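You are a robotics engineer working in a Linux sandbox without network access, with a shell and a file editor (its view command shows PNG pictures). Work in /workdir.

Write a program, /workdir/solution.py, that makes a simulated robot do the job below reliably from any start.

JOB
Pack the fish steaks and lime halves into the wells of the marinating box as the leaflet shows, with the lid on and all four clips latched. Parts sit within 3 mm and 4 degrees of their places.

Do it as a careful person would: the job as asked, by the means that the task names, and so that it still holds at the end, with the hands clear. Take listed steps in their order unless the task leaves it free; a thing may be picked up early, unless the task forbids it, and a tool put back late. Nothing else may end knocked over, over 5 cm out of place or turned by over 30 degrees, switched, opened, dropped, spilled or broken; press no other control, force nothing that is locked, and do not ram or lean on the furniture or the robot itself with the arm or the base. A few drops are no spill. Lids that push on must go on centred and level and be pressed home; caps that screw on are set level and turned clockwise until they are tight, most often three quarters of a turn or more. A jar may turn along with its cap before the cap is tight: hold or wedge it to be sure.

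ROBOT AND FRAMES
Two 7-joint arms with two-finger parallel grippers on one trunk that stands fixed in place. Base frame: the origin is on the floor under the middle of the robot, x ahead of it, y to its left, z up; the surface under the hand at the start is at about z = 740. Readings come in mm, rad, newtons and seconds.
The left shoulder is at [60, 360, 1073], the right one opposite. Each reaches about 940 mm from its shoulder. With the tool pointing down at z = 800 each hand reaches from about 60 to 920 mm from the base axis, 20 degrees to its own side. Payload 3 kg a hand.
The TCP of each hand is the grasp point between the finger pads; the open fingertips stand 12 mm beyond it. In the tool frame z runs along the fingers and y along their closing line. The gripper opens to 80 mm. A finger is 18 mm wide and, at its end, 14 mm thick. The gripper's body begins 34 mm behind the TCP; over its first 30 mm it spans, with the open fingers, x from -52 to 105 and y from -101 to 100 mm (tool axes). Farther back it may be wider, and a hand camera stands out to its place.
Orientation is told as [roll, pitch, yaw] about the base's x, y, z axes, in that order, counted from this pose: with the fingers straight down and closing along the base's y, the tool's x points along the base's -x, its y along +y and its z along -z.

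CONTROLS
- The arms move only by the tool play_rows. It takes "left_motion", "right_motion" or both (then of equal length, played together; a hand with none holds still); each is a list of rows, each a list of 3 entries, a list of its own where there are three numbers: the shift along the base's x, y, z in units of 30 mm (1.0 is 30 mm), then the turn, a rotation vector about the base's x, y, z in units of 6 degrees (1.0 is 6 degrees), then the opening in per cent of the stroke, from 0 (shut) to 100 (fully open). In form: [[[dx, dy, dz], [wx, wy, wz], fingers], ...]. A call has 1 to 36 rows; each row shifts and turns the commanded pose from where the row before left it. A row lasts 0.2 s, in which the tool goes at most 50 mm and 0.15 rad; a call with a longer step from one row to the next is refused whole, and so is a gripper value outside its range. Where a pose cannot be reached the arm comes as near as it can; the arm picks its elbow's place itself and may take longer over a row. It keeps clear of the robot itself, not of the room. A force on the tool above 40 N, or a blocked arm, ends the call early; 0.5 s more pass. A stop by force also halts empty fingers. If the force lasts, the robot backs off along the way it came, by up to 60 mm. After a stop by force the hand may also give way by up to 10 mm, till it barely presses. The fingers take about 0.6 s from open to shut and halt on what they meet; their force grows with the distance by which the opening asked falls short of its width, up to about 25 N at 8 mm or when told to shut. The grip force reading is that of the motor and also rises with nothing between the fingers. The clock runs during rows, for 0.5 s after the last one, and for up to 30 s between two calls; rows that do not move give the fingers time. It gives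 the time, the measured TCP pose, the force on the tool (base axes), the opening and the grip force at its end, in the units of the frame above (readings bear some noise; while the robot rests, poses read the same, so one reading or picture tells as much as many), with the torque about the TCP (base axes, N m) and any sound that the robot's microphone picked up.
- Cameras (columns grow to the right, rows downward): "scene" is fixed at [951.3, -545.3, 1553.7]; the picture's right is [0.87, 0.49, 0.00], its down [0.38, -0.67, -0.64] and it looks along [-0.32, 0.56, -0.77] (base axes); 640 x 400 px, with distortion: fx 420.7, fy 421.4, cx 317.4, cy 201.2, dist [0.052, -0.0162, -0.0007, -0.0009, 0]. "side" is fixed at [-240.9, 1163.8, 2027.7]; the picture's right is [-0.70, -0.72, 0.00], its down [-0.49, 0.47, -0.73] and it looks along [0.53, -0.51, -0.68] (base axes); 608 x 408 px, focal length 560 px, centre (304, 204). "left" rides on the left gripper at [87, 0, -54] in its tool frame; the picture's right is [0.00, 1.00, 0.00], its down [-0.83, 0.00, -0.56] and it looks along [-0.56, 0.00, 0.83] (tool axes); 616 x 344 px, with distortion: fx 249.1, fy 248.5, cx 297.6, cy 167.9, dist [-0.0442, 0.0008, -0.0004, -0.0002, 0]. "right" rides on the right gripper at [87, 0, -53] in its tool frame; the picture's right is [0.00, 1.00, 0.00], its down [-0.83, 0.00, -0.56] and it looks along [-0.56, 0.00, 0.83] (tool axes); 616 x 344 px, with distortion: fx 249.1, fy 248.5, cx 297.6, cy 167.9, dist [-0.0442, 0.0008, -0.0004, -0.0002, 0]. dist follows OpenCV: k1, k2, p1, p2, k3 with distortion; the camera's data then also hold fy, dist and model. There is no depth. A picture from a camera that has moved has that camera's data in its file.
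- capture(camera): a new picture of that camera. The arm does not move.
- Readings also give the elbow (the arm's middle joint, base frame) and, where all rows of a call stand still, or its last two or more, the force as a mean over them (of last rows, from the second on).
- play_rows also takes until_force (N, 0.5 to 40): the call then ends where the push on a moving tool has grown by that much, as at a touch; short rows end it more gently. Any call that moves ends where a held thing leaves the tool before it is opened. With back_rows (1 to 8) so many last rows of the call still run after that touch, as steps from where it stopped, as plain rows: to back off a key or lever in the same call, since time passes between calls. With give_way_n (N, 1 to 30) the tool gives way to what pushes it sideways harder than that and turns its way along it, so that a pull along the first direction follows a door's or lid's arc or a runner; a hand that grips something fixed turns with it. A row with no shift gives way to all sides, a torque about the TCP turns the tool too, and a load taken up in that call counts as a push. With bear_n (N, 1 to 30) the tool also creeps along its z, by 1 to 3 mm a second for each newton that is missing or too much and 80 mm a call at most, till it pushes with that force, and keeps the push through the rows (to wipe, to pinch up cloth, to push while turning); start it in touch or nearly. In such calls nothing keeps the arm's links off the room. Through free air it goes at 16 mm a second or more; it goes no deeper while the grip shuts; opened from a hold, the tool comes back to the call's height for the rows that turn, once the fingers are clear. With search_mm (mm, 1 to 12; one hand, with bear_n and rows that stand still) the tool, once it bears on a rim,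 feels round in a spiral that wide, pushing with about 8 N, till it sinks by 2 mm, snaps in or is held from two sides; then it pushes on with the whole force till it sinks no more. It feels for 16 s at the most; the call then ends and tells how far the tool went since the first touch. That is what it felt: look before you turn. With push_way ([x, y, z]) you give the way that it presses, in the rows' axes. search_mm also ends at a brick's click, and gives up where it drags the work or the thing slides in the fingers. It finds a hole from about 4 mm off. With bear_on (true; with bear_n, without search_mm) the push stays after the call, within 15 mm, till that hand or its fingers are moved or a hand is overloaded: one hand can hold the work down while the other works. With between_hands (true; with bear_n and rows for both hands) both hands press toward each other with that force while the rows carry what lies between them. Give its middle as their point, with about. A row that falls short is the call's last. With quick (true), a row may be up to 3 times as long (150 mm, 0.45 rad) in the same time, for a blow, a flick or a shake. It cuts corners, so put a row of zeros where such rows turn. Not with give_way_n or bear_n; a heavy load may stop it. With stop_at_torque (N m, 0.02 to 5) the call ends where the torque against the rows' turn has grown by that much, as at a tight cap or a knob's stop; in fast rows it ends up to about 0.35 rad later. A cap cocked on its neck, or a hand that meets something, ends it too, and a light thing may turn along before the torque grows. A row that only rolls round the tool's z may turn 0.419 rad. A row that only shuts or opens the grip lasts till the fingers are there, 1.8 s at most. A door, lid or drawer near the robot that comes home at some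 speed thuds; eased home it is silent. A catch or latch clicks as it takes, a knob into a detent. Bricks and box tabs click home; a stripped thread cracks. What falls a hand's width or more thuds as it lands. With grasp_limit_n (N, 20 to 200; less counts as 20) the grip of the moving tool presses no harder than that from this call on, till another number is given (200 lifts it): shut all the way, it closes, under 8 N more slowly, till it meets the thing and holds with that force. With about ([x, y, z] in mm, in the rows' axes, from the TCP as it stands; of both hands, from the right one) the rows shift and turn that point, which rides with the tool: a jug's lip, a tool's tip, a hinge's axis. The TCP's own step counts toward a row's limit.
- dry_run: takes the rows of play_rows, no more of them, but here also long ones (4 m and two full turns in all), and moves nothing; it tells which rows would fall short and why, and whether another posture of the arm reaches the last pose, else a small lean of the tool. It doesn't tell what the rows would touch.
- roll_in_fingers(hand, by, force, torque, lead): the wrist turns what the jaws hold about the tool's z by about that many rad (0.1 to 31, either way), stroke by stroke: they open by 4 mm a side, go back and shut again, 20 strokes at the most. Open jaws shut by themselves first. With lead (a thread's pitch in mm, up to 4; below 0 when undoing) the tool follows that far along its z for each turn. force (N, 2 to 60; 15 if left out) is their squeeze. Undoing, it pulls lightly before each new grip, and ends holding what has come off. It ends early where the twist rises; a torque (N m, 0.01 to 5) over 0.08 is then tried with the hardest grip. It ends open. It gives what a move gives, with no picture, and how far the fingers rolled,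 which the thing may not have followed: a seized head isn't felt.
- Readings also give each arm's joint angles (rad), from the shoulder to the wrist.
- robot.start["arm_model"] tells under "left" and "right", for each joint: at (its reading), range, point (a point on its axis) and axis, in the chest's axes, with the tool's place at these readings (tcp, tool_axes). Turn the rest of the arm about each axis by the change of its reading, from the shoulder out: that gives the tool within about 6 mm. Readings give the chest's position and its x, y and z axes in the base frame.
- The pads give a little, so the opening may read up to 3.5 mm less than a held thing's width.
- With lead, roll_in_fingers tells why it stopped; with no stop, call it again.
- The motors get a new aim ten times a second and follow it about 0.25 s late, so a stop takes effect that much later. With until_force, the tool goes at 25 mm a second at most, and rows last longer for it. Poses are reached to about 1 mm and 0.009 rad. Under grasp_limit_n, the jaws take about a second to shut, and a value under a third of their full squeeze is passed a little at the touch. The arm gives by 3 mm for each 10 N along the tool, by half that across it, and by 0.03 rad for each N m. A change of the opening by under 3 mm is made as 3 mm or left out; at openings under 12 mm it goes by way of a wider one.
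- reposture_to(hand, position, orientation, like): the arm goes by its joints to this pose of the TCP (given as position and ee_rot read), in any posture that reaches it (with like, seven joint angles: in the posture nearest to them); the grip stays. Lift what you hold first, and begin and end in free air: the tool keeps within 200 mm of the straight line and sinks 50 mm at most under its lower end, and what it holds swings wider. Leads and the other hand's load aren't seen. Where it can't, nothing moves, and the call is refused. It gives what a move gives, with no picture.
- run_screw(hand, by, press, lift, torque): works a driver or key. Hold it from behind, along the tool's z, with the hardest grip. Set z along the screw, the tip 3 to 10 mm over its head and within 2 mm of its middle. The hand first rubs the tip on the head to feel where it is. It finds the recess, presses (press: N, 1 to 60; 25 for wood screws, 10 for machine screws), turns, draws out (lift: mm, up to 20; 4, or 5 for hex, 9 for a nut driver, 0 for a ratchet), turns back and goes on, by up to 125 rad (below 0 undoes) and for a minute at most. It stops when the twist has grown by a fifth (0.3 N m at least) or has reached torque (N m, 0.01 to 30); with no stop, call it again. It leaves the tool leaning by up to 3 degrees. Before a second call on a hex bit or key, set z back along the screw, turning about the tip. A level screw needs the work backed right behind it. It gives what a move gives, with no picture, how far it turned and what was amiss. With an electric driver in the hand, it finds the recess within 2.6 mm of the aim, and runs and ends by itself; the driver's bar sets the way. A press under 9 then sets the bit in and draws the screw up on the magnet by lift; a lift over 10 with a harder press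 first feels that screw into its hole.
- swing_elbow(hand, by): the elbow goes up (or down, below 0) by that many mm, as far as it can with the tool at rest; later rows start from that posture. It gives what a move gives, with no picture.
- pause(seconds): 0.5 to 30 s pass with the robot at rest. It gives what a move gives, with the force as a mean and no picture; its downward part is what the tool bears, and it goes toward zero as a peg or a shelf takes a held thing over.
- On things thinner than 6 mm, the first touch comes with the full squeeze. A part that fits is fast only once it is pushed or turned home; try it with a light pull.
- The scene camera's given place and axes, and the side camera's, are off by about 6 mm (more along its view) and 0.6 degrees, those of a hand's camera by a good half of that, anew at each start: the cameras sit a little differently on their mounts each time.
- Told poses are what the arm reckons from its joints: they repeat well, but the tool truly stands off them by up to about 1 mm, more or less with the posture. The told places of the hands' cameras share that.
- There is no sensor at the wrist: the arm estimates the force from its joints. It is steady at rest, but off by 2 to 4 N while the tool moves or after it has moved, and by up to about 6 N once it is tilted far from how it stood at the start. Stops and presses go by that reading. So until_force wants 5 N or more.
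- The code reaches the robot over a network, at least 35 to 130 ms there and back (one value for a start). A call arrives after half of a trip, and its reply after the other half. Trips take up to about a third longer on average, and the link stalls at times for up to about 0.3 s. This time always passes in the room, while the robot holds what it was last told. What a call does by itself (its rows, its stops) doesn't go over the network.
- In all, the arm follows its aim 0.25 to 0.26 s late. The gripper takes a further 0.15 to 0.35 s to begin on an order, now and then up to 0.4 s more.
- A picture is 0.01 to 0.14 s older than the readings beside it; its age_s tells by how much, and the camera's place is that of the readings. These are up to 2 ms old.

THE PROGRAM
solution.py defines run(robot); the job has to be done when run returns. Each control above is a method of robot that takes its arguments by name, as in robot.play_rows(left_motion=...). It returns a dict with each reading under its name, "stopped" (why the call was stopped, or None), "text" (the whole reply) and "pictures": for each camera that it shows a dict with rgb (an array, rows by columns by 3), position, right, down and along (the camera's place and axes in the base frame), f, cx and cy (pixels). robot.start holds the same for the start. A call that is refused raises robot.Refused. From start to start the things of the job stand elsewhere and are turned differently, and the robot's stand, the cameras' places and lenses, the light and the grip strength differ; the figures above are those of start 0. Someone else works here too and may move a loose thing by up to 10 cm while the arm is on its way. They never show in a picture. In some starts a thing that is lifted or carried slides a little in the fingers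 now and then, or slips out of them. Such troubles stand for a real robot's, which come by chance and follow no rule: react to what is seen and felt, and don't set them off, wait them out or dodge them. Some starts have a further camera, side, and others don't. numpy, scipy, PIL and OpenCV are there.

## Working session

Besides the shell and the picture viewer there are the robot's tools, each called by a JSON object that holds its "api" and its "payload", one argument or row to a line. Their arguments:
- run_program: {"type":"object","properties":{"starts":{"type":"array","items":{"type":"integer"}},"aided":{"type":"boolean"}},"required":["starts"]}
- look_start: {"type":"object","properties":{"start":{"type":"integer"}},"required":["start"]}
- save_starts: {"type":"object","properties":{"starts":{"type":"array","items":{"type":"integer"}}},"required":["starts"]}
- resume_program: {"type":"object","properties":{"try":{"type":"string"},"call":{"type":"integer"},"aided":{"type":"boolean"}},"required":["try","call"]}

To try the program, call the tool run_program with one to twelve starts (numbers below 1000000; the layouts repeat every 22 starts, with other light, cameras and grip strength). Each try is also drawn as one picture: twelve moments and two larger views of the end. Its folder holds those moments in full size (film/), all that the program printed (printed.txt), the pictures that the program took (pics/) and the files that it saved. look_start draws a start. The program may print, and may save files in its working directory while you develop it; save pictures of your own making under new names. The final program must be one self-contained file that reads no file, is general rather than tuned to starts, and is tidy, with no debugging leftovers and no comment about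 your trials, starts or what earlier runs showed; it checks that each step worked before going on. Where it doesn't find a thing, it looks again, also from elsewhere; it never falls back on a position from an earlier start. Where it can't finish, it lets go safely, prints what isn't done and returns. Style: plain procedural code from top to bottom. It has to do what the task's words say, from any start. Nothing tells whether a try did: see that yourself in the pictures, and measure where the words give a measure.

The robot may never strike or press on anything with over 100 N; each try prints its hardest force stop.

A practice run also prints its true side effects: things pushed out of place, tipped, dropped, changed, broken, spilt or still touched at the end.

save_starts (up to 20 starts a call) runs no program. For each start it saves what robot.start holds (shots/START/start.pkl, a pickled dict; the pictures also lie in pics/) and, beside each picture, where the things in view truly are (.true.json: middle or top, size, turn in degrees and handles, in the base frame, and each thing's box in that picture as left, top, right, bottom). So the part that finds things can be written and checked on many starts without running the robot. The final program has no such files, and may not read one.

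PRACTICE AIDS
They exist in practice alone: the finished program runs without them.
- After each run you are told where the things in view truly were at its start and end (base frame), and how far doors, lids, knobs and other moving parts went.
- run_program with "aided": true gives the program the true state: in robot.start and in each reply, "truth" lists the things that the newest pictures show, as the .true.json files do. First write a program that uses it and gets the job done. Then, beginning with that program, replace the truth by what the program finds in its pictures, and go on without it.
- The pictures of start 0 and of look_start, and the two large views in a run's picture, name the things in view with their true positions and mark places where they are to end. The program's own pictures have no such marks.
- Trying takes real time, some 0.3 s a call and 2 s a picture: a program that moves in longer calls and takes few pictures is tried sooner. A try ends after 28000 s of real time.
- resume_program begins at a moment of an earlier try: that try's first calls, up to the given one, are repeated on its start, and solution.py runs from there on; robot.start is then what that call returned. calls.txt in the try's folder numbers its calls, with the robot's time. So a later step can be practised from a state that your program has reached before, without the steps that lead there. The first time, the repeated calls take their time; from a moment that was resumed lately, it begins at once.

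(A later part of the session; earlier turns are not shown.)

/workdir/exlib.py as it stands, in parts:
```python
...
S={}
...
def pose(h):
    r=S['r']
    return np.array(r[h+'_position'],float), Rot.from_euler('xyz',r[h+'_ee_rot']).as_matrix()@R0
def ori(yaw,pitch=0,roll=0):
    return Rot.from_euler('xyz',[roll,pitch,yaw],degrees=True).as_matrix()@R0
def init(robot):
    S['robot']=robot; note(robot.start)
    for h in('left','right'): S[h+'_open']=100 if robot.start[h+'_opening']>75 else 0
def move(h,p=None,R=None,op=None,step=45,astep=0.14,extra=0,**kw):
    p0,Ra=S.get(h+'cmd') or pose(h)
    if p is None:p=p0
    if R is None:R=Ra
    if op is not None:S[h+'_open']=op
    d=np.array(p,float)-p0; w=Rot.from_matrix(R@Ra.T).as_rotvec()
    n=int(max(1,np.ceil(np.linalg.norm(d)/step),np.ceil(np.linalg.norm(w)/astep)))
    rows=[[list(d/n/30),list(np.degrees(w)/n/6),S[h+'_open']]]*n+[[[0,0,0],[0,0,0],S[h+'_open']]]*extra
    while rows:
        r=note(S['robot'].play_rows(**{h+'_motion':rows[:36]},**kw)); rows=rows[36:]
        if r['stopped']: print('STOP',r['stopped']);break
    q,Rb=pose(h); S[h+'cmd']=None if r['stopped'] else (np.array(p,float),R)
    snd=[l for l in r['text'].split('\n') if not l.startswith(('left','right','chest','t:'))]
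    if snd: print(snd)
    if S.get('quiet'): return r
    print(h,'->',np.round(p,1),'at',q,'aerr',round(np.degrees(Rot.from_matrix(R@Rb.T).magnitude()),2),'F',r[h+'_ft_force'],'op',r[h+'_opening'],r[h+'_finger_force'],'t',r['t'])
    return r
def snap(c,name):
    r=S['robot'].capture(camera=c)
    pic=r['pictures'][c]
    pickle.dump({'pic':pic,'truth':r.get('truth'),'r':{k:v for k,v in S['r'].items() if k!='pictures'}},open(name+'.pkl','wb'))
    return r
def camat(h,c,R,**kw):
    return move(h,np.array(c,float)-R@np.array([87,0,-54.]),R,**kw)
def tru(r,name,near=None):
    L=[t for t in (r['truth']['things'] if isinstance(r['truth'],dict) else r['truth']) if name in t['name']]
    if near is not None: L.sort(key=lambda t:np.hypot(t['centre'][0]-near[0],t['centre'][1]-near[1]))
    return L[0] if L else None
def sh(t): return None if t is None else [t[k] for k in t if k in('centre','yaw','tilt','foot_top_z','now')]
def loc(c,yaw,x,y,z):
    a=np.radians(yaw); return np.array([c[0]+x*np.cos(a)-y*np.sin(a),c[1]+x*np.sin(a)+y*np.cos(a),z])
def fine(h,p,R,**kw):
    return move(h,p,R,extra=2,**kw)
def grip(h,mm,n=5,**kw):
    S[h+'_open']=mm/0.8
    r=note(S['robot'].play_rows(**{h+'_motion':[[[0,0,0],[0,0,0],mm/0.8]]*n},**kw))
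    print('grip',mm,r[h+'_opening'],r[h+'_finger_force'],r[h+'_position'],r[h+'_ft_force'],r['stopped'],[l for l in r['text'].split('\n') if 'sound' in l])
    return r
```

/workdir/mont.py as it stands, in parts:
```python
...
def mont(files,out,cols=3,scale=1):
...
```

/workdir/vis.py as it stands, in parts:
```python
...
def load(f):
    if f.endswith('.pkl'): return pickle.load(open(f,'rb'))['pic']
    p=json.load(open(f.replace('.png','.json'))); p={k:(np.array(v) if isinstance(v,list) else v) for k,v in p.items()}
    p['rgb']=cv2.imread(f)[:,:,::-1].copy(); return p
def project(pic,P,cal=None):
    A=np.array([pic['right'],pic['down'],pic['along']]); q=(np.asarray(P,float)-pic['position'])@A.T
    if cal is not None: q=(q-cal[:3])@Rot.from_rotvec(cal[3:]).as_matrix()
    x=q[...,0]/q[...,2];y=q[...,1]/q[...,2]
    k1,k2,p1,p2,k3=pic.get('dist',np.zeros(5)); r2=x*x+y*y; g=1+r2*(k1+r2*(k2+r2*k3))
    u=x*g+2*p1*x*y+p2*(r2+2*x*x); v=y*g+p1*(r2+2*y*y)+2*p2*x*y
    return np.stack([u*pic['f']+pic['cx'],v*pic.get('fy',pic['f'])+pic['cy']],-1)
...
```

View /workdir/tmp/m.png

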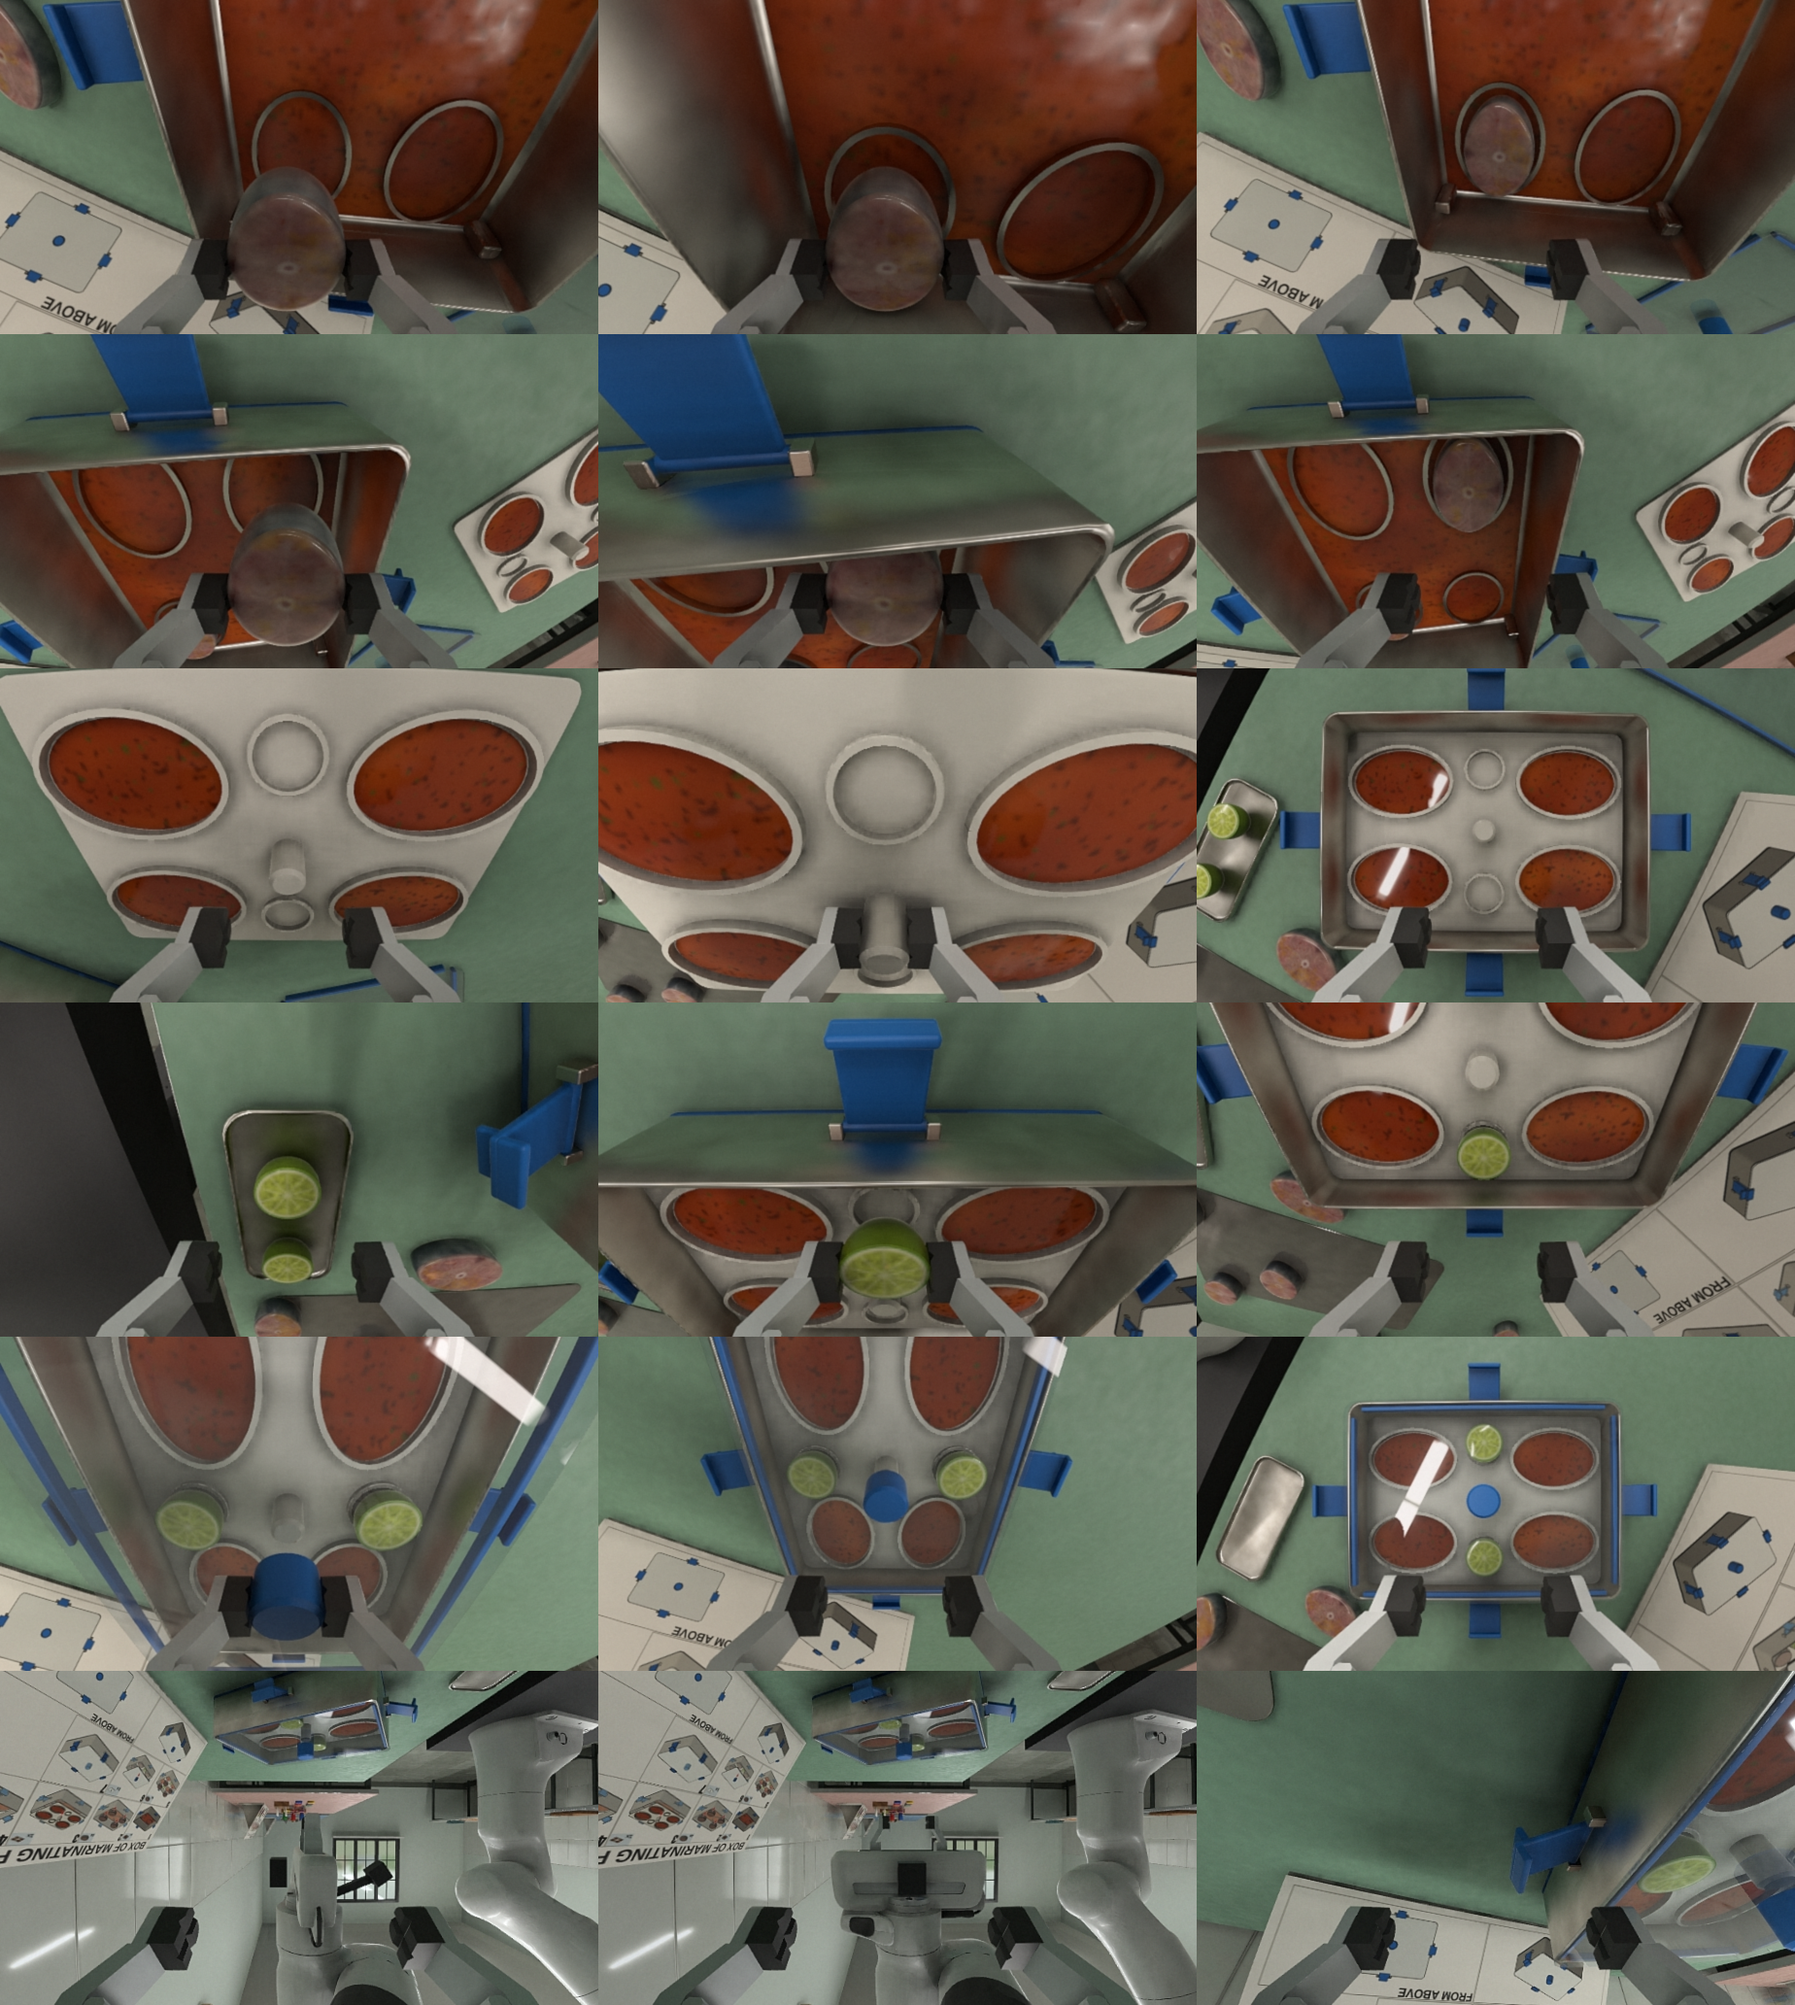

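```bash
cd /workdir; cat >> vis.py <<'E'
def plane(pic,o,ex,ey,xr,yr,s=4,grid=10,cal=None,gain=1):
    X,Y=np.meshgrid(np.arange(xr[0]*s,xr[1]*s+1)/s,np.arange(yr[1]*s,yr[0]*s-1,-1)/s)
    P=np.array(o,float)+X[...,None]*np.array(ex)+Y[...,None]*np.array(ey)
    uv=project(pic,P,cal).astype(np.float32)
    im=cv2.remap(np.clip(pic['rgb'][:,:,::-1]*float(gain),0,255).astype(np.uint8),uv[...,0],uv[...,1],cv2.INTER_CUBIC)
    for gx in range(-300,301,grid):
        for gy in range(-300,301,grid):
            cv2.circle(im,(int((gx-xr[0])*s),int((yr[1]-gy)*s)),3 if gx%50==0 and gy%50==0 else 1,(0,255,255) if gx or gy else (0,0,255),-1)
    return im
E
python3 -c "
from vis import *; from mont import *
D='runs/006_start2/'
a=np.radians(27);ex=np.array([np.cos(a),np.sin(a),0]);ey=np.array([-np.sin(a),np.cos(a),0]);B=np.array([494,289,773.])
mont([plane(load(D+'hand.pkl'),[494,200,949.3],[-1,0,0],[0,0,1],(-80,120),(-20,220),2.5,gain=1.5),plane(load(D+'hand2.pkl'),[494,200,949.8],[-1,0,0],[0,0,1],(-120,120),(-20,220),2.5,gain=1.5),plane(load(D+'clip.pkl'),B-98*ey-15*ex,-ey,[0,0,1],(-20,55),(-25,50),8,gain=2)],'tmp/m.png',3)
"; tail -22 runs/006_start2/calls.txt | cut -c1-100
```

```text
103 142.7 s play_rows
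104 144.7 s play_rows
105 146.9 s play_rows
106 148.1 s play_rows
107 148.1 s capture
108 150.1 s play_rows
109 150.2 s capture
110 151.9 s play_rows
111 154.0 s play_rows
112 155.0 s play_rows
113 155.1 s capture
114 158.1 s play_rows
115 158.2 s capture
116 160.5 s play_rows
117 163.7 s play_rows
118 163.8 s capture
119 166.8 s play_rows
120 166.9 s capture
121 169.8 s play_rows
122 172.2 s play_rows
123 173.4 s play_rows
124 173.5 s capture
```

View /workdir/tmp/m.png

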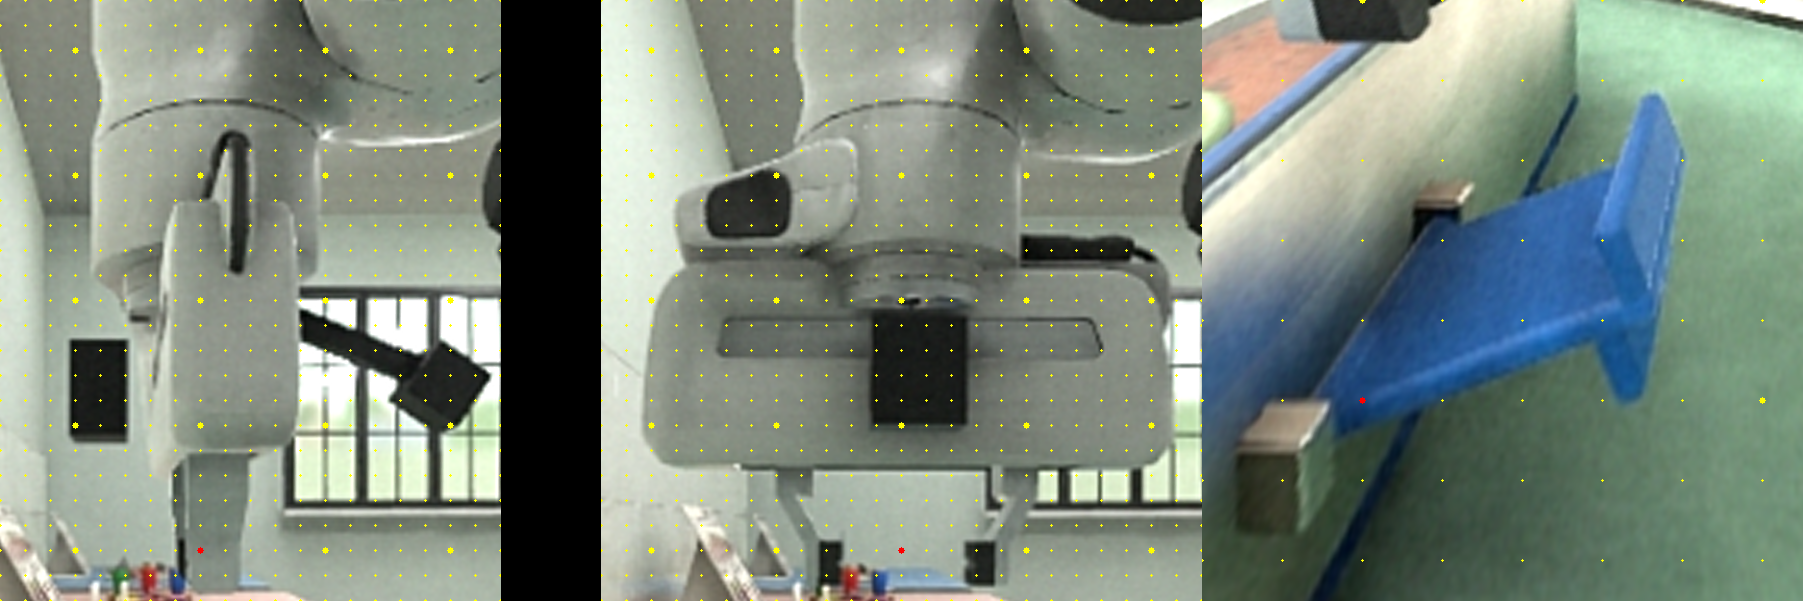

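```bash
cd /workdir; cat > ex4.py <<'E'
def run(robot):
    init(robot); h='left'; S['quiet']=1
    B=(494,289);by=27
    for name,oa,piv,yaw in (('left box',180,133,0),('front box',-90,98,-90),('right box',0,133,0),('back box',90,98,-90)):
        r=snap('side','x'); b=tru(r,'marinating'); B=b['centre'];by=b['yaw']; print(name,sh(b))
        R=ori(by+yaw); P=lambda d,z:loc(B,by+oa,piv+d,0,z)
        move(h,P(56,890),R,op=0); move(h,P(56,780),R,step=20,extra=1); snap(h,'c_'+name[:4])
        for th in (70,60,50,40,30,20):
            t=np.radians(th); d=max(41*np.sin(t),36*np.sin(t)+10*np.cos(t))+9
            r=move(h,P(d,773+41*np.cos(t)-7),R,step=4); print(th,round(d,1),r['left_ft_force'],sh(tru(r,name)),sh(tru(r,'marinating')))
        for d in (27,25,23,22,21,20,19,18,17,16,15):
            r=move(h,P(d,804.5),R,step=2); q=(np.array(r['left_position'])-P(0,0))@(P(1,0)-P(0,0)); print(d,round(q,1),r['left_ft_force'],sh(tru(r,name)),sh(tru(r,'marinating')),sh(tru(r,'lid')))
        r=move(h,P(40,804.5),R,step=8); move(h,P(40,890),R); r=snap(h,'d_'+name[:4]);print(sh(tru(r,name)))
    camat('left',[494,289,1030],ori(27-90,34));snap('left','lid_g')
E
cat exlib.py ex4.py > solution.py
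```

```text
(no output)
```

{"api": "resume_program", "payload": {
  "try": "runs/006_start2",
  "call": 115,
  "aided": true
}}

```text
start 2: the program ran to its end; ended at 251 s after 98 calls; force stops 1, the hardest at 40 N; side effects: none; picture: runs/007_start2/film.png
truly, at the start (base frame, mm): steel marinating box middle [494.0, 289.0, 773.0], turned 27.0 degrees; white upper deck middle [351.0, 603.0, 755.0], turned -112.0 degrees; clear box lid middle [654.0, 608.0, 756.0], turned 1.0 degrees; turmeric rubbed fish steak middle [249.0, -4.0, 751.0], turned 93.0 degrees; turmeric rubbed fish steak middle [281.0, -181.0, 751.0], turned 89.0 degrees; turmeric rubbed fish steak middle [368.0, -99.0, 751.0], turned 107.0 degrees; turmeric rubbed fish steak middle [517.0, -248.0, 749.0], turned -73.0 degrees; turmeric rubbed fish steak middle [618.0, -56.0, 749.0], turned 52.0 degrees; turmeric rubbed fish steak middle [603.0, 88.0, 749.0], turned 23.0 degrees; turmeric rubbed fish steak middle [734.0, -103.0, 749.0], turned -71.0 degrees; turmeric rubbed fish steak middle [395.0, 91.0, 749.0], turned 166.0 degrees; lime half middle [259.0, 179.0, 754.0], turned -90.0 degrees; lime half middle [259.0, 111.0, 754.0], turned -90.0 degrees; right box clip middle [634.0, 360.0, 781.0], turned to 70.0 degrees (shut 0.0, open 70.0); leaflet middle [812.0, 241.0, 873.0], turned -90.0 degrees; front box clip middle [549.0, 180.0, 781.0], turned to 70.0 degrees (shut 0.0, open 70.0)
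truly, at the end (base frame, mm): steel marinating box middle [492.0, 289.0, 773.0], turned 27.0 degrees; white upper deck middle [491.0, 289.0, 787.0], turned -153.0 degrees; clear box lid middle [492.0, 289.0, 816.0], turned 27.0 degrees; turmeric rubbed fish steak middle [249.0, -4.0, 751.0], turned 93.0 degrees; turmeric rubbed fish steak middle [281.0, -181.0, 751.0], turned 89.0 degrees; turmeric rubbed fish steak middle [368.0, -99.0, 751.0], turned 107.0 degrees; turmeric rubbed fish steak middle [517.0, -248.0, 749.0], turned -73.0 degrees; turmeric rubbed fish steak middle [734.0, -103.0, 749.0], turned -71.0 degrees; turmeric rubbed fish steak middle [395.0, 91.0, 749.0], turned 166.0 degrees; lime half middle [467.0, 338.0, 786.0], turned -64.0 degrees; lime half middle [516.0, 240.0, 786.0], turned -63.0 degrees; front box clip middle [536.0, 201.0, 798.0], turned to 0.0 degrees (shut 0.0, open 70.0); right box clip middle [611.0, 349.0, 798.0], turned to 0.0 degrees (shut 0.0, open 70.0); left box clip middle [372.0, 229.0, 798.0], turned to 0.0 degrees (shut 0.0, open 70.0); back box clip middle [447.0, 377.0, 798.0], turned to 0.0 degrees (shut 0.0, open 70.0); leaflet middle [812.0, 241.0, 873.0], turned -90.0 degrees
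truly, parts that move: right box clip turns from 0 (shut) to 70 (open) degrees: 70 at the start, -0 to 70 on the way, 0 at the end; front box clip turns from 0 (shut) to 70 (open) degrees: 70 at the start, -0 to 70 on the way, 0 at the end; back box clip turns from 0 (shut) to 70 (open) degrees: 70 at the start, -0 to 70 on the way, 0 at the end; left box clip turns from 0 (shut) to 70 (open) degrees: 70 at the start, -0 to 70 on the way, 0 at the end
26.6] [[491.0, 291.0, 773.0], 27.0, 0, [740.0, 806.0]]
['stops so far: 1, the hardest at 40 N']
20 30.7 [-0.9, 1.9, 0.5] [[443.0, 385.0, 797.0], 17.2] [[491.0, 291.0, 773.0], 27.0, 0, [740.0, 806.0]]
['heard: click', 'stops so far: 1, the hardest at 40 N']
27 27.8 [-0.4, 0.5, 1.5] [[447.0, 379.0, 798.0], 0.1] [[491.0, 291.0, 773.0], 27.0, 0, [740.0, 806.0]] [[491.0, 290.0, 816.0], 27.0, 0, [800.0, 832.0]]
['stops so far: 1, the hardest at 40 N']
25 26.1 [-0.7, -0.2, 1.8] [[447.0, 379.0, 798.0], 0.1] [[491.0, 291.0, 773.0], 27.0, 0, [740.0, 806.0]] [[491.0, 290.0, 816.0], 27.0, 0, [800.0, 832.0]]
['stops so far: 1, the hardest at 40 N']
23 23.8 [-0.7, -0.1, 2.1] [[447.0, 379.0, 798.0], 0.1] [[491.0, 291.0, 773.0], 27.0, 0, [740.0, 806.0]] [[491.0, 290.0, 816.0], 27.0, 0, [800.0, 832.0]]
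['stops so far: 1, the hardest at 40 N']
22 22.9 [-1.1, 0.2, 2.2] [[447.0, 379.0, 798.0], 0.1] [[491.0, 291.0, 773.0], 27.0, 0, [740.0, 806.0]] [[491.0, 290.0, 816.0], 27.0, 0, [800.0, 832.0]]
['stops so far: 1, the hardest at 40 N']
21 21.7 [-1.4, 0.5, 1.9] [[447.0, 379.0, 798.0], 0.1] [[491.0, 291.0, 773.0], 27.0, 0, [740.0, 806.0]] [[491.0, 290.0, 816.0], 27.0, 0, [800.0, 832.0]]
['stops so far: 1, the hardest at 40 N']
20 21.6 [-2.6, 2.7, 1.8] [[447.0, 379.0, 798.0], -0.0] [[491.0, 291.0, 773.0], 27.0, 0, [740.0, 806.0]] [[491.0, 290.0, 816.0], 27.0, 0, [800.0, 832.0]]
['stops so far: 1, the hardest at 40 N']
19 21.6 [-4.4, 5.2, 1.9] [[447.0, 379.0, 798.0], -0.0] [[491.0, 291.0, 773.0], 27.0, 0, [740.0, 806.0]] [[491.0, 290.0, 816.0], 27.0, 0, [800.0, 832.0]]
['stops so far: 1, the hardest at 40 N']
18 21.6 [-5.8, 7.3, 1.9] [[447.0, 379.0, 798.0], -0.0] [[491.0, 291.0, 773.0], 27.0, 0, [740.0, 806.0]] [[491.0, 290.0, 816.0], 27.0, 0, [800.0, 832.0]]
['stops so far: 1, the hardest at 40 N']
17 21.5 [-7.2, 9.5, 2.1] [[447.0, 379.0, 798.0], -0.0] [[491.0, 291.0, 773.0], 27.0, 0, [740.0, 806.0]] [[491.0, 290.0, 816.0], 27.0, 0, [800.0, 832.0]]
['stops so far: 1, the hardest at 40 N']
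16 20.8 [-7.1, 10.1, 2.0] [[447.0, 378.0, 798.0], -0.0] [[492.0, 290.0, 773.0], 27.0, 0, [740.0, 806.0]] [[491.0, 289.0, 816.0], 27.0, 0, [800.0, 832.0]]
['stops so far: 1, the hardest at 40 N']
15 19.9 [-7.0, 8.9, 1.2] [[447.0, 377.0, 798.0], -0.0] [[492.0, 289.0, 773.0], 27.0, 0, [740.0, 806.0]] [[492.0, 289.0, 816.0], 27.0, 0, [800.0, 832.0]]
['stops so far: 1, the hardest at 40 N']
['stops so far: 1, the hardest at 40 N']
[[447.0, 377.0, 798.0], 0.0]
['stops so far: 1, the hardest at 40 N']
```

```bash
cd /workdir; cat $(ls -d runs/* | tail -1)/printed.txt | grep -v '^right_\|^chest' | sed 's/\.0\b//g; s/, \[740, 806\]//' | cut -c1-200
```

```text
left box [[494, 289, 773], 27, 0]
70 47.5 [-5.8, 1.2, 0.5] [[354, 218, 781], 69.7] [[494, 289, 773], 27, 0]
60 45.2 [-2.1, 0.8, 0.6] [[356, 219, 785], 59.8] [[494, 289, 773], 27, 0]
50 43 [-4.4, -1.3, 1.5] [[358, 220, 788], 51.3] [[494, 289, 773], 27, 0]
40 39.8 [-0.2, 0.4, 0.9] [[362, 222, 793], 37] [[494, 289, 773], 27, 0]
30 35.7 [0, 1.8, 0.8] [[365, 223, 795], 26.6] [[494, 289, 773], 27, 0]
20 30.7 [-0.4, 1.3, 0.4] [[368, 225, 797], 17.3] [[494, 289, 773], 27, 0]
['heard: click']
27 27.6 [-0.7, 0.4, 0.4] [[375, 228, 798], 0.1] [[494, 289, 773], 27, 0] [[494, 288, 816], 27, 0, [800, 832]]
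25 25.8 [-0.4, 0.4, 0.3] [[375, 228, 798], 0.1] [[494, 289, 773], 27, 0] [[494, 288, 816], 27, 0, [800, 832]]
23 23.4 [-0.8, -0.2, -0.2] [[375, 228, 798], 0.1] [[494, 289, 773], 27, 0] [[494, 288, 816], 27, 0, [800, 832]]
22 22.5 [-0.2, -0.3, 0] [[375, 228, 798], 0.1] [[494, 289, 773], 27, 0] [[494, 288, 816], 27, 0, [800, 832]]
21 21.9 [-1.3, -0.8, 0.1] [[375, 228, 798], -0] [[494, 289, 773], 27, 0] [[494, 288, 816], 27, 0, [800, 832]]
20 21.9 [-3.8, -1.9, 0.5] [[375, 228, 798], -0] [[494, 289, 773], 27, 0] [[494, 288, 816], 27, 0, [800, 832]]
19 21.8 [-6.9, -3.4, 1.1] [[375, 228, 798], -0] [[494, 289, 773], 27, 0] [[494, 288, 816], 27, 0, [800, 832]]
18 21.8 [-10, -4.8, 1.7] [[375, 228, 798], -0] [[494, 289, 773], 27, 0] [[494, 289, 816], 27, 0, [800, 832]]
17 21.5 [-12.5, -5.8, 2.3] [[375, 229, 798], -0] [[494, 289, 773], 27, 0] [[494, 289, 816], 27, 0, [800, 832]]
STOP stopped in row 1 (left hand): the force on the tool passed its limit at 40 N (the readings are from after the stop); the commanded pose is now the measured one
['stops so far: 1, the hardest at 40 N', 'stopped in row 1 (left hand): the force on the tool passed its limit at 40 N (the readings are from after the stop); the commanded pose is now the measured on
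16 20.1 [-0.7, -2.4, -0.8] [[376, 229, 798], -0] [[496, 290, 773], 27, 0] [[495, 289, 816], 27, 0, [800, 832]]
['stops so far: 1, the hardest at 40 N']
15 17.9 [-8.6, -6.5, 0.3] [[378, 231, 798], -0] [[497, 291, 773], 27, 0] [[497, 290, 816], 27, 0, [800, 832]]
['stops so far: 1, the hardest at 40 N']
['stops so far: 1, the hardest at 40 N']
[[378, 231, 798], 0]
front box [[497, 291, 773], 27, 0]
['stops so far: 1, the hardest at 40 N']
['stops so far: 1, the hardest at 40 N']
['stops so far: 1, the hardest at 40 N']
70 47.5 [0.9, -3.6, 0.5] [[552, 182, 782], 68.6] [[497, 291, 773], 27, 0]
['stops so far: 1, the hardest at 40 N']
60 45.2 [2, -3.8, 0] [[551, 184, 785], 59.6] [[497, 291, 773], 27, 0]
['stops so far: 1, the hardest at 40 N']
50 43 [1.7, -4, 0.3] [[550, 186, 789], 49.6] [[497, 291, 773], 27, 0]
['stops so far: 1, the hardest at 40 N']
40 39.8 [2.3, -4.6, 2.7] [[549, 189, 793], 37.2] [[497, 291, 773], 27, 0]
['stops so far: 1, the hardest at 40 N']
30 35.7 [0.8, -0.7, 0.2] [[547, 194, 796], 24.8] [[497, 291, 773], 27, 0]
['stops so far: 1, the hardest at 40 N']
20 30.7 [0.3, -0.3, -0.3] [[545, 197, 797], 14.9] [[497, 291, 773], 27, 0]
['heard: click', 'stops so far: 1, the hardest at 40 N']
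27 27 [0.6, -0.2, 0.7] [[542, 203, 798], 0.1] [[497, 291, 773], 27, 0] [[497, 290, 816], 27, 0, [800, 832]]
['stops so far: 1, the hardest at 40 N']
25 24.9 [1.3, -0.7, 0.1] [[542, 203, 798], 0.1] [[497, 291, 773], 27, 0] [[497, 290, 816], 27, 0, [800, 832]]
['stops so far: 1, the hardest at 40 N']
23 22.9 [0.8, -0.9, 0.1] [[542, 203, 798], 0.1] [[497, 291, 773], 27, 0] [[497, 290, 816], 27, 0, [800, 832]]
['stops so far: 1, the hardest at 40 N']
22 21.8 [0.9, -0.8, 0] [[542, 203, 798], -0] [[497, 291, 773], 27, 0] [[497, 290, 816], 27, 0, [800, 832]]
['stops so far: 1, the hardest at 40 N']
21 21.7 [2.4, -2.4, -0.4] [[542, 203, 798], -0] [[497, 291, 773], 27, 0] [[497, 290, 816], 27, 0, [800, 832]]
['stops so far: 1, the hardest at 40 N']
20 21.7 [4.5, -4.4, -1.1] [[542, 203, 798], -0] [[497, 291, 773], 27, 0] [[497, 290, 816], 27, 0, [800, 832]]
['stops so far: 1, the hardest at 40 N']
19 21.7 [6.4, -6.3, -1.4] [[542, 203, 798], -0] [[497, 291, 773], 27, 0] [[497, 290, 816], 27, 0, [800, 832]]
['stops so far: 1, the hardest at 40 N']
18 21.2 [6.8, -8.2, -1.1] [[541, 203, 798], -0] [[497, 291, 773], 27, 0] [[497, 291, 816], 27, 0, [800, 832]]
['stops so far: 1, the hardest at 40 N']
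17 21.2 [7, -11.2, 0.9] [[541, 203, 798], -0] [[497, 291, 773], 27, 0] [[497, 291, 816], 27, 0, [800, 832]]
['stops so far: 1, the hardest at 40 N']
16 19.6 [5.5, -10.4, 1.6] [[540, 205, 798], -0] [[496, 293, 773], 27, 0] [[496, 292, 816], 27, 0, [800, 832]]
['stops so far: 1, the hardest at 40 N']
15 19.3 [6.9, -11.3, 0.6] [[540, 205, 798], -0] [[496, 293, 773], 27, 0] [[496, 292, 816], 27, 0, [800, 832]]
['stops so far: 1, the hardest at 40 N']
['stops so far: 1, the hardest at 40 N']
[[540, 205, 798], 0]
right box [[496, 293, 773], 27, 0]
['stops so far: 1, the hardest at 40 N']
['stops so far: 1, the hardest at 40 N']
['stops so far: 1, the hardest at 40 N']
70 47.5 [3.8, 2.6, 1.7] [[636, 363, 782], 68.7] [[496, 293, 773], 27, 0]
['stops so far: 1, the hardest at 40 N']
60 45.2 [4.5, 3.3, 0.7] [[635, 362, 785], 59.4] [[496, 293, 773], 27, 0]
['stops so far: 1, the hardest at 40 N']
50 43 [5.7, 3.4, 2.2] [[632, 361, 789], 49.2] [[496, 293, 773], 27, 0]
['stops so far: 1, the hardest at 40 N']
40 39.8 [7.4, 4.7, 3.8] [[630, 360, 792], 40.1] [[496, 293, 773], 27, 0]
['stops so far: 1, the hardest at 40 N']
30 35.7 [1.7, 1.2, 1.7] [[625, 357, 796], 24.1] [[496, 293, 773], 27, 0]
['stops so far: 1, the hardest at 40 N']
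20 30.7 [2.1, 1.4, 0.6] [[621, 356, 797], 14.2] [[496, 293, 773], 27, 0]
['heard: click', 'stops so far: 1, the hardest at 40 N']
27 26.4 [1.3, 1, 0.9] [[615, 353, 798], 0.1] [[496, 293, 773], 27, 0] [[496, 292, 816], 27, 0, [800, 832]]
['stops so far: 1, the hardest at 40 N']
25 24.5 [1, 0.6, 1.1] [[615, 353, 798], 0.1] [[496, 293, 773], 27, 0] [[496, 292, 816], 27, 0, [800, 832]]
['stops so far: 1, the hardest at 40 N']
23 22.7 [1, 0.1, 0.9] [[615, 353, 798], 0.1] [[496, 293, 773], 27, 0] [[496, 292, 816], 27, 0, [800, 832]]
['stops so far: 1, the hardest at 40 N']
22 22 [2.3, 1.2, 0.1] [[615, 353, 798], -0] [[496, 293, 773], 27, 0] [[496, 292, 816], 27, 0, [800, 832]]
['stops so far: 1, the hardest at 40 N']
21 22 [4.4, 1.9, -1.2] [[615, 353, 798], -0] [[496, 293, 773], 27, 0] [[496, 292, 816], 27, 0, [800, 832]]
['stops so far: 1, the hardest at 40 N']
20 21.9 [7.2, 3.1, -0.7] [[615, 353, 798], -0] [[496, 293, 773], 27, 0] [[496, 292, 816], 27, 0, [800, 832]]
['stops so far: 1, the hardest at 40 N']
19 21.9 [10.1, 4.3, -1.4] [[615, 353, 798], -0] [[496, 293, 773], 27, 0] [[496, 292, 816], 27, 0, [800, 832]]
['stops so far: 1, the hardest at 40 N']
18 20.5 [8.9, 4.5, -0.7] [[614, 352, 798], -0] [[495, 292, 773], 27, 0] [[495, 292, 816], 27, 0, [800, 832]]
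['stops so far: 1, the hardest at 40 N']
17 19.4 [8.8, 5.5, -1] [[613, 352, 798], -0] [[494, 292, 773], 27, 0] [[493, 291, 816], 27, 0, [800, 832]]
['stops so far: 1, the hardest at 40 N']
16 18 [8.9, 4.8, -1.2] [[612, 351, 798], -0] [[492, 291, 773], 27, 0] [[492, 291, 816], 27, 0, [800, 832]]
['stops so far: 1, the hardest at 40 N']
15 16.3 [9.4, 4.6, -0.7] [[610, 351, 798], -0] [[491, 291, 773], 27, 0] [[491, 290, 816], 27, 0, [800, 832]]
['stops so far: 1, the hardest at 40 N']
['stops so far: 1, the hardest at 40 N']
[[610, 351, 798], 0]
back box [[491, 291, 773], 27, 0]
['stops so far: 1, the hardest at 40 N']
['stops so far: 1, the hardest at 40 N']
['stops so far: 1, the hardest at 40 N']
70 47.5 [-0.1, 2.1, 1.3] [[436, 399, 781], 69.8] [[491, 291, 773], 27, 0]
['stops so far: 1, the hardest at 40 N']
60 45.2 [-1.1, 2.6, 1.3] [[437, 398, 785], 60.9] [[491, 291, 773], 27, 0]
['stops so far: 1, the hardest at 40 N']
50 43 [-1.8, 3.6, 1.2] [[438, 396, 788], 51.2] [[491, 291, 773], 27, 0]
['stops so far: 1, the hardest at 40 N']
40 39.8 [-2.9, 4.2, 1.6] [[439, 393, 792], 41] [[491, 291, 773], 27, 0]
['stops so far: 1, the hardest at 40 N']
30 35.7 [-1.3, 1.8, 0.8] [[442, 389, 795], 26.6] [[491, 291, 773], 27, 0]
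['stops so far: 1, the hardest at 40 N']
20 30.7 [-0.9, 1.9, 0.5] [[443, 385, 797], 17.2] [[491, 291, 773], 27, 0]
['heard: click', 'stops so far: 1, the hardest at 40 N']
27 27.8 [-0.4, 0.5, 1.5] [[447, 379, 798], 0.1] [[491, 291, 773], 27, 0] [[491, 290, 816], 27, 0, [800, 832]]
['stops so far: 1, the hardest at 40 N']
25 26.1 [-0.7, -0.2, 1.8] [[447, 379, 798], 0.1] [[491, 291, 773], 27, 0] [[491, 290, 816], 27, 0, [800, 832]]
['stops so far: 1, the hardest at 40 N']
23 23.8 [-0.7, -0.1, 2.1] [[447, 379, 798], 0.1] [[491, 291, 773], 27, 0] [[491, 290, 816], 27, 0, [800, 832]]
['stops so far: 1, the hardest at 40 N']
22 22.9 [-1.1, 0.2, 2.2] [[447, 379, 798], 0.1] [[491, 291, 773], 27, 0] [[491, 290, 816], 27, 0, [800, 832]]
['stops so far: 1, the hardest at 40 N']
21 21.7 [-1.4, 0.5, 1.9] [[447, 379, 798], 0.1] [[491, 291, 773], 27, 0] [[491, 290, 816], 27, 0, [800, 832]]
['stops so far: 1, the hardest at 40 N']
20 21.6 [-2.6, 2.7, 1.8] [[447, 379, 798], -0] [[491, 291, 773], 27, 0] [[491, 290, 816], 27, 0, [800, 832]]
['stops so far: 1, the hardest at 40 N']
19 21.6 [-4.4, 5.2, 1.9] [[447, 379, 798], -0] [[491, 291, 773], 27, 0] [[491, 290, 816], 27, 0, [800, 832]]
['stops so far: 1, the hardest at 40 N']
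18 21.6 [-5.8, 7.3, 1.9] [[447, 379, 798], -0] [[491, 291, 773], 27, 0] [[491, 290, 816], 27, 0, [800, 832]]
['stops so far: 1, the hardest at 40 N']
17 21.5 [-7.2, 9.5, 2.1] [[447, 379, 798], -0] [[491, 291, 773], 27, 0] [[491, 290, 816], 27, 0, [800, 832]]
['stops so far: 1, the hardest at 40 N']
16 20.8 [-7.1, 10.1, 2] [[447, 378, 798], -0] [[492, 290, 773], 27, 0] [[491, 289, 816], 27, 0, [800, 832]]
['stops so far: 1, the hardest at 40 N']
15 19.9 [-7, 8.9, 1.2] [[447, 377, 798], -0] [[492, 289, 773], 27, 0] [[492, 289, 816], 27, 0, [800, 832]]
['stops so far: 1, the hardest at 40 N']
['stops so far: 1, the hardest at 40 N']
[[447, 377, 798], 0]
['stops so far: 1, the hardest at 40 N']
```

```bash
cd /workdir; sed -i "s/if not l.startswith(('left','right','chest','t:'))/if l.startswith('heard')/; s/print('STOP',r\['stopped'\])/print('STOP',r['stopped'][:90])/" exlib.py; cat > ex5.py <<'E'
def dry(h,p,R):
    p0,Ra=S.get(h+'cmd') or pose(h); d=np.array(p,float)-p0; w=Rot.from_matrix(R@Ra.T).as_rotvec()
    return S['robot'].dry_run(**{h+'_motion':[[list(d/30),list(np.degrees(w)/6),100]]})
def run(robot):
    init(robot); h='left'
    for tilt,rr in ((0,790),(0,800),(0,810),(30,870),(30,880),(30,890),(45,890),(45,900)):
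        r=dry(h,[60+rr,360,800],ori(0,-tilt)); print(tilt,rr,{k:v for k,v in r.items() if k not in('truth','text','pictures')})
    print('LID'); R=ori(12)
    move(h,[780,520,900],R,op=0); fine(h,[825,530,775],R); r=snap(h,'l0')
    r=move(h,[825,530,750],R,step=2,until_force=6); print(r['left_joint angles'])
    z=r['left_position'][2]
    for dz,x in ((1,795),(2,765),(3,735)):
        p=S.get('leftcmd') or pose(h); move(h,[p[0][0],530,z-dz],R)
        r=move(h,[x,530,z-dz],R,step=8); print(sh(tru(r,'lid')))
    move(h,[735,530,950],R); move(h,[500,450,950],R)
    h='right'
    print('DRAG'); s=(690,-285);R=ori(0); move(h,[*s,900],R,op=0);fine(h,[s[0]-15,s[1],785],R); r=snap(h,'s0')
    r=move(h,[s[0]-15,s[1],765],R,step=1,until_force=5); z=r['right_position'][2]
    for dz,x in ((0.5,655),(1,635),(1.5,615)):
        p=S.get('rightcmd') or pose(h); move(h,[p[0][0],s[1],z-dz],R)
        r=move(h,[x,s[1],z-dz],R,step=5); print(sh(tru(r,'steak',(x,s[1]))))
    move(h,[615,s[1],850],R)
    for s,yaw,sk in (((551,-108),-30,30),((604,-221),96,-45),((663,-97),98,-60),((742,-83),109,-90),((681,-203),109,-75)):
        print('SKEW',sk); S['quiet']=1
        R=ori(yaw+sk); move(h,[*s,850],R,op=100); fine(h,[*s,790],R); snap(h,'k%d'%sk); move(h,[*s,759],R,step=4,until_force=6)
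        w=2*np.hypot(38*np.sin(np.radians(sk)),24*np.cos(np.radians(sk)))
        for k in range(8):
            w-=3.1; r=grip(h,w,3)
            if r['right_finger_force']>3.5: break
        r=move(h,[*s,800],R,step=15,extra=5); print(r['right_opening'],r['right_finger_force'],sh(tru(r,'steak',s))); move(h,[*s,760],R,step=10); grip(h,80); move(h,[*s,850],R)
    S['quiet']=0
    move(h,[800,-360,850],ori(0,-45))
    for rr in (880,890,900,905,910,920):
        r=fine(h,[60+rr,-360,850],ori(0,-45)); print(r['right_joint angles'],r['text'].split('\n')[-1])
E
cat exlib.py ex5.py > solution.py
```

```text
(no output)
```

{"api": "run_program", "payload": {
  "starts": [0],
  "aided": true
}}

```text
start 0: the program ran to its end; ended at 122 s after 89 calls; force stops 0; side effects: none; picture: runs/008_start0/film.png
truly, at the start (base frame, mm): steel marinating box middle [741.0, 189.0, 773.0], turned -118.0 degrees; white upper deck middle [608.0, 525.0, 755.0], turned -104.0 degrees; clear box lid middle [931.0, 546.0, 756.0], turned 180.0 degrees; turmeric rubbed fish steak middle [551.0, -108.0, 751.0], turned -30.0 degrees; turmeric rubbed fish steak middle [604.0, -221.0, 751.0], turned -84.0 degrees; turmeric rubbed fish steak middle [663.0, -97.0, 751.0], turned -82.0 degrees; turmeric rubbed fish steak middle [690.0, -285.0, 750.0], turned -174.0 degrees; turmeric rubbed fish steak middle [742.0, -83.0, 751.0], turned -71.0 degrees; turmeric rubbed fish steak middle [681.0, -203.0, 751.0], turned -71.0 degrees; turmeric rubbed fish steak middle [839.0, -38.0, 751.0], turned 168.0 degrees; turmeric rubbed fish steak middle [872.0, -201.0, 751.0], turned 161.0 degrees; lime half middle [521.0, 128.0, 754.0], turned -92.0 degrees; lime half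 middle [519.0, 60.0, 754.0], turned -92.0 degrees; front box clip middle [633.0, 245.0, 781.0], turned to 70.0 degrees (shut 0.0, open 70.0); small steel dish middle [520.0, 94.0, 744.0], turned -92.0 degrees; right box clip middle [669.0, 50.0, 781.0], turned to 70.0 degrees (shut 0.0, open 70.0)
truly, at the end (base frame, mm): steel marinating box middle [741.0, 189.0, 773.0], turned -118.0 degrees; white upper deck middle [606.0, 524.0, 755.0], turned -103.0 degrees; clear box lid middle [842.0, 546.0, 756.0], turned 179.0 degrees; turmeric rubbed fish steak middle [552.0, -109.0, 751.0], turned -28.0 degrees; turmeric rubbed fish steak middle [603.0, -221.0, 751.0], turned -84.0 degrees; turmeric rubbed fish steak middle [664.0, -97.0, 751.0], turned -93.0 degrees; turmeric rubbed fish steak middle [641.0, -288.0, 750.0], turned -173.0 degrees; turmeric rubbed fish steak middle [742.0, -83.0, 751.0], turned -71.0 degrees; turmeric rubbed fish steak middle [681.0, -202.0, 751.0], turned -75.0 degrees; turmeric rubbed fish steak middle [839.0, -38.0, 751.0], turned 168.0 degrees; turmeric rubbed fish steak middle [872.0, -201.0, 751.0], turned 161.0 degrees; lime half middle [521.0, 128.0, 754.0], turned -92.0 degrees; lime half middle [519.0, 60.0, 754.0], turned -92.0 degrees; front box clip middle [633.0, 245.0, 781.0], turned to 70.0 degrees (shut 0.0, open 70.0); steel fish board middle [712.0, -146.0, 741.0], turned -80.0 degrees; left box clip middle [814.0, 328.0, 781.0], turned to 70.0 degrees (shut 0.0, open 70.0)
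truly, parts that move: front box clip turns from 0 (shut) to 70 (open) degrees: 70 at the start, 70 to 70 on the way, 70 at the end; right box clip turns from 0 (shut) to 70 (open) degrees: 70 at the start, 70 to 70 on the way, 70 at the end; left box clip turns from 0 (shut) to 70 (open) degrees: 70 at the start, 70 to 70 on the way, 70 at the end; back box clip turns from 0 (shut) to 70 (open) degrees: 70 at the start, 70 to 70 on the way, 70 at the end
 -221.3, 759.5] [-0.4, 0.3, -0.3] None []
SKEW -60
grip 66.95711955254798 67.3 0.3 [663.3, -96.8, 758.6] [0.9, -0.9, -0.8] None []
grip 63.85711955254798 63.6 1.0 [663.3, -96.8, 758.7] [0.9, -0.9, -0.8] None []
grip 60.75711955254798 61.5 2.4 [663.3, -96.8, 758.7] [0.9, -0.8, -0.8] None []
grip 57.657119552547975 59.8 8.4 [663.3, -96.8, 758.7] [1.0, -1.0, -0.8] None []
59.8 8.1 [[664.0, -97.0, 792.0], -93.0, 0, [782.0, 801.0]]
grip 80 79.9 0.1 [663.3, -96.5, 759.3] [0.7, 0.1, 0.2] None []
SKEW -90
grip 72.9 74.5 4.2 [741.9, -83.2, 758.4] [-0.5, -1.9, 0.6] None []
74.5 4.2 [[742.0, -83.0, 791.0], -71.0, 0, [782.0, 800.0]]
grip 80 79.9 0.1 [742.1, -83.0, 759.4] [0.8, -1.0, -0.4] None []
SKEW -75
grip 71.35414764114748 72.1 2.8 [681.0, -203.1, 758.1] [0.1, -0.3, -0.6] None []
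grip 68.25414764114748 70.4 8.0 [681.0, -203.1, 758.1] [0.0, -0.2, -0.7] None []
STOP stopped in row 4 (right hand): the held thing left the tool; the commanded pose is now the
67.7 0.0 [[681.0, -203.0, 751.0], -75.0, 0, [742.0, 760.0]]
grip 80 79.9 0.2 [683.6, -203.4, 772.0] [-0.5, -0.4, 0.2] None []
right -> [ 800 -360  850] at [ 800.1 -358.8  849.7] aerr 0.32 F [-2.1, 0.2, 0.2] op 79.9 0.0 t 114.4
right -> [ 940 -360  850] at [ 940.5 -359.9  848.9] aerr 0.3 F [-3.6, 0.1, -0.8] op 79.9 0.1 t 116.9
[0.002, 1.187, -0.002, 1.079, 0.005, 0.091, -0.009] chest axes: [[1.0, 0.0, 0.0], [0.0, 1.0, 0.0], [0.0, 0.0, 1.0]]
right -> [ 950 -360  850] at [ 949.7 -359.3  849.8] aerr 0.3 F [-2.2, -0.9, -1.0] op 79.9 0.0 t 118.1
[0.002, 1.23, -0.003, 0.991, 0.005, 0.133, -0.007] chest axes: [[1.0, 0.0, 0.0], [0.0, 1.0, 0.0], [0.0, 0.0, 1.0]]
right -> [ 960 -360  850] at [ 960.1 -359.8  849.4] aerr 0.3 F [-3.3, 0.2, -0.9] op 79.9 0.0 t 119.3
[0.002, 1.297, -0.002, 0.866, 0.005, 0.192, -0.007] chest axes: [[1.0, 0.0, 0.0], [0.0, 1.0, 0.0], [0.0, 0.0, 1.0]]
right -> [ 965 -360  850] at [ 964.3 -359.7  849.5] aerr 0.3 F [-3.4, -1.1, -0.1] op 79.9 0.1 t 120.5
[0.002, 1.332, -0.003, 0.799, 0.003, 0.223, -0.005] chest axes: [[1.0, 0.0, 0.0], [0.0, 1.0, 0.0], [0.0, 0.0, 1.0]]
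right -> [ 970 -360  850] at [ 969.9 -360.2  849.2] aerr 0.3 F [-1.6, -0.1, -2.7] op 79.9 0.1 t 121.7
[0.002, 1.391, -0.003, 0.689, 0.003, 0.274, -0.007] chest axes: [[1.0, 0.0, 0.0], [0.0, 1.0, 0.0], [0.0, 0.0, 1.0]]
right -> [ 980 -360  850] at [ 973.8 -359.7  850.2] aerr 0.28 F [-2.1, -0.8, -0.8] op 79.9 0.1 t 122.5
[0.002, 1.459, -0.003, 0.56, 0.003, 0.337, -0.005] chest axes: [[1.0, 0.0, -0.0001], [0.0, 1.0, 0.0], [0.0001, 0.0, 1.0]]
```

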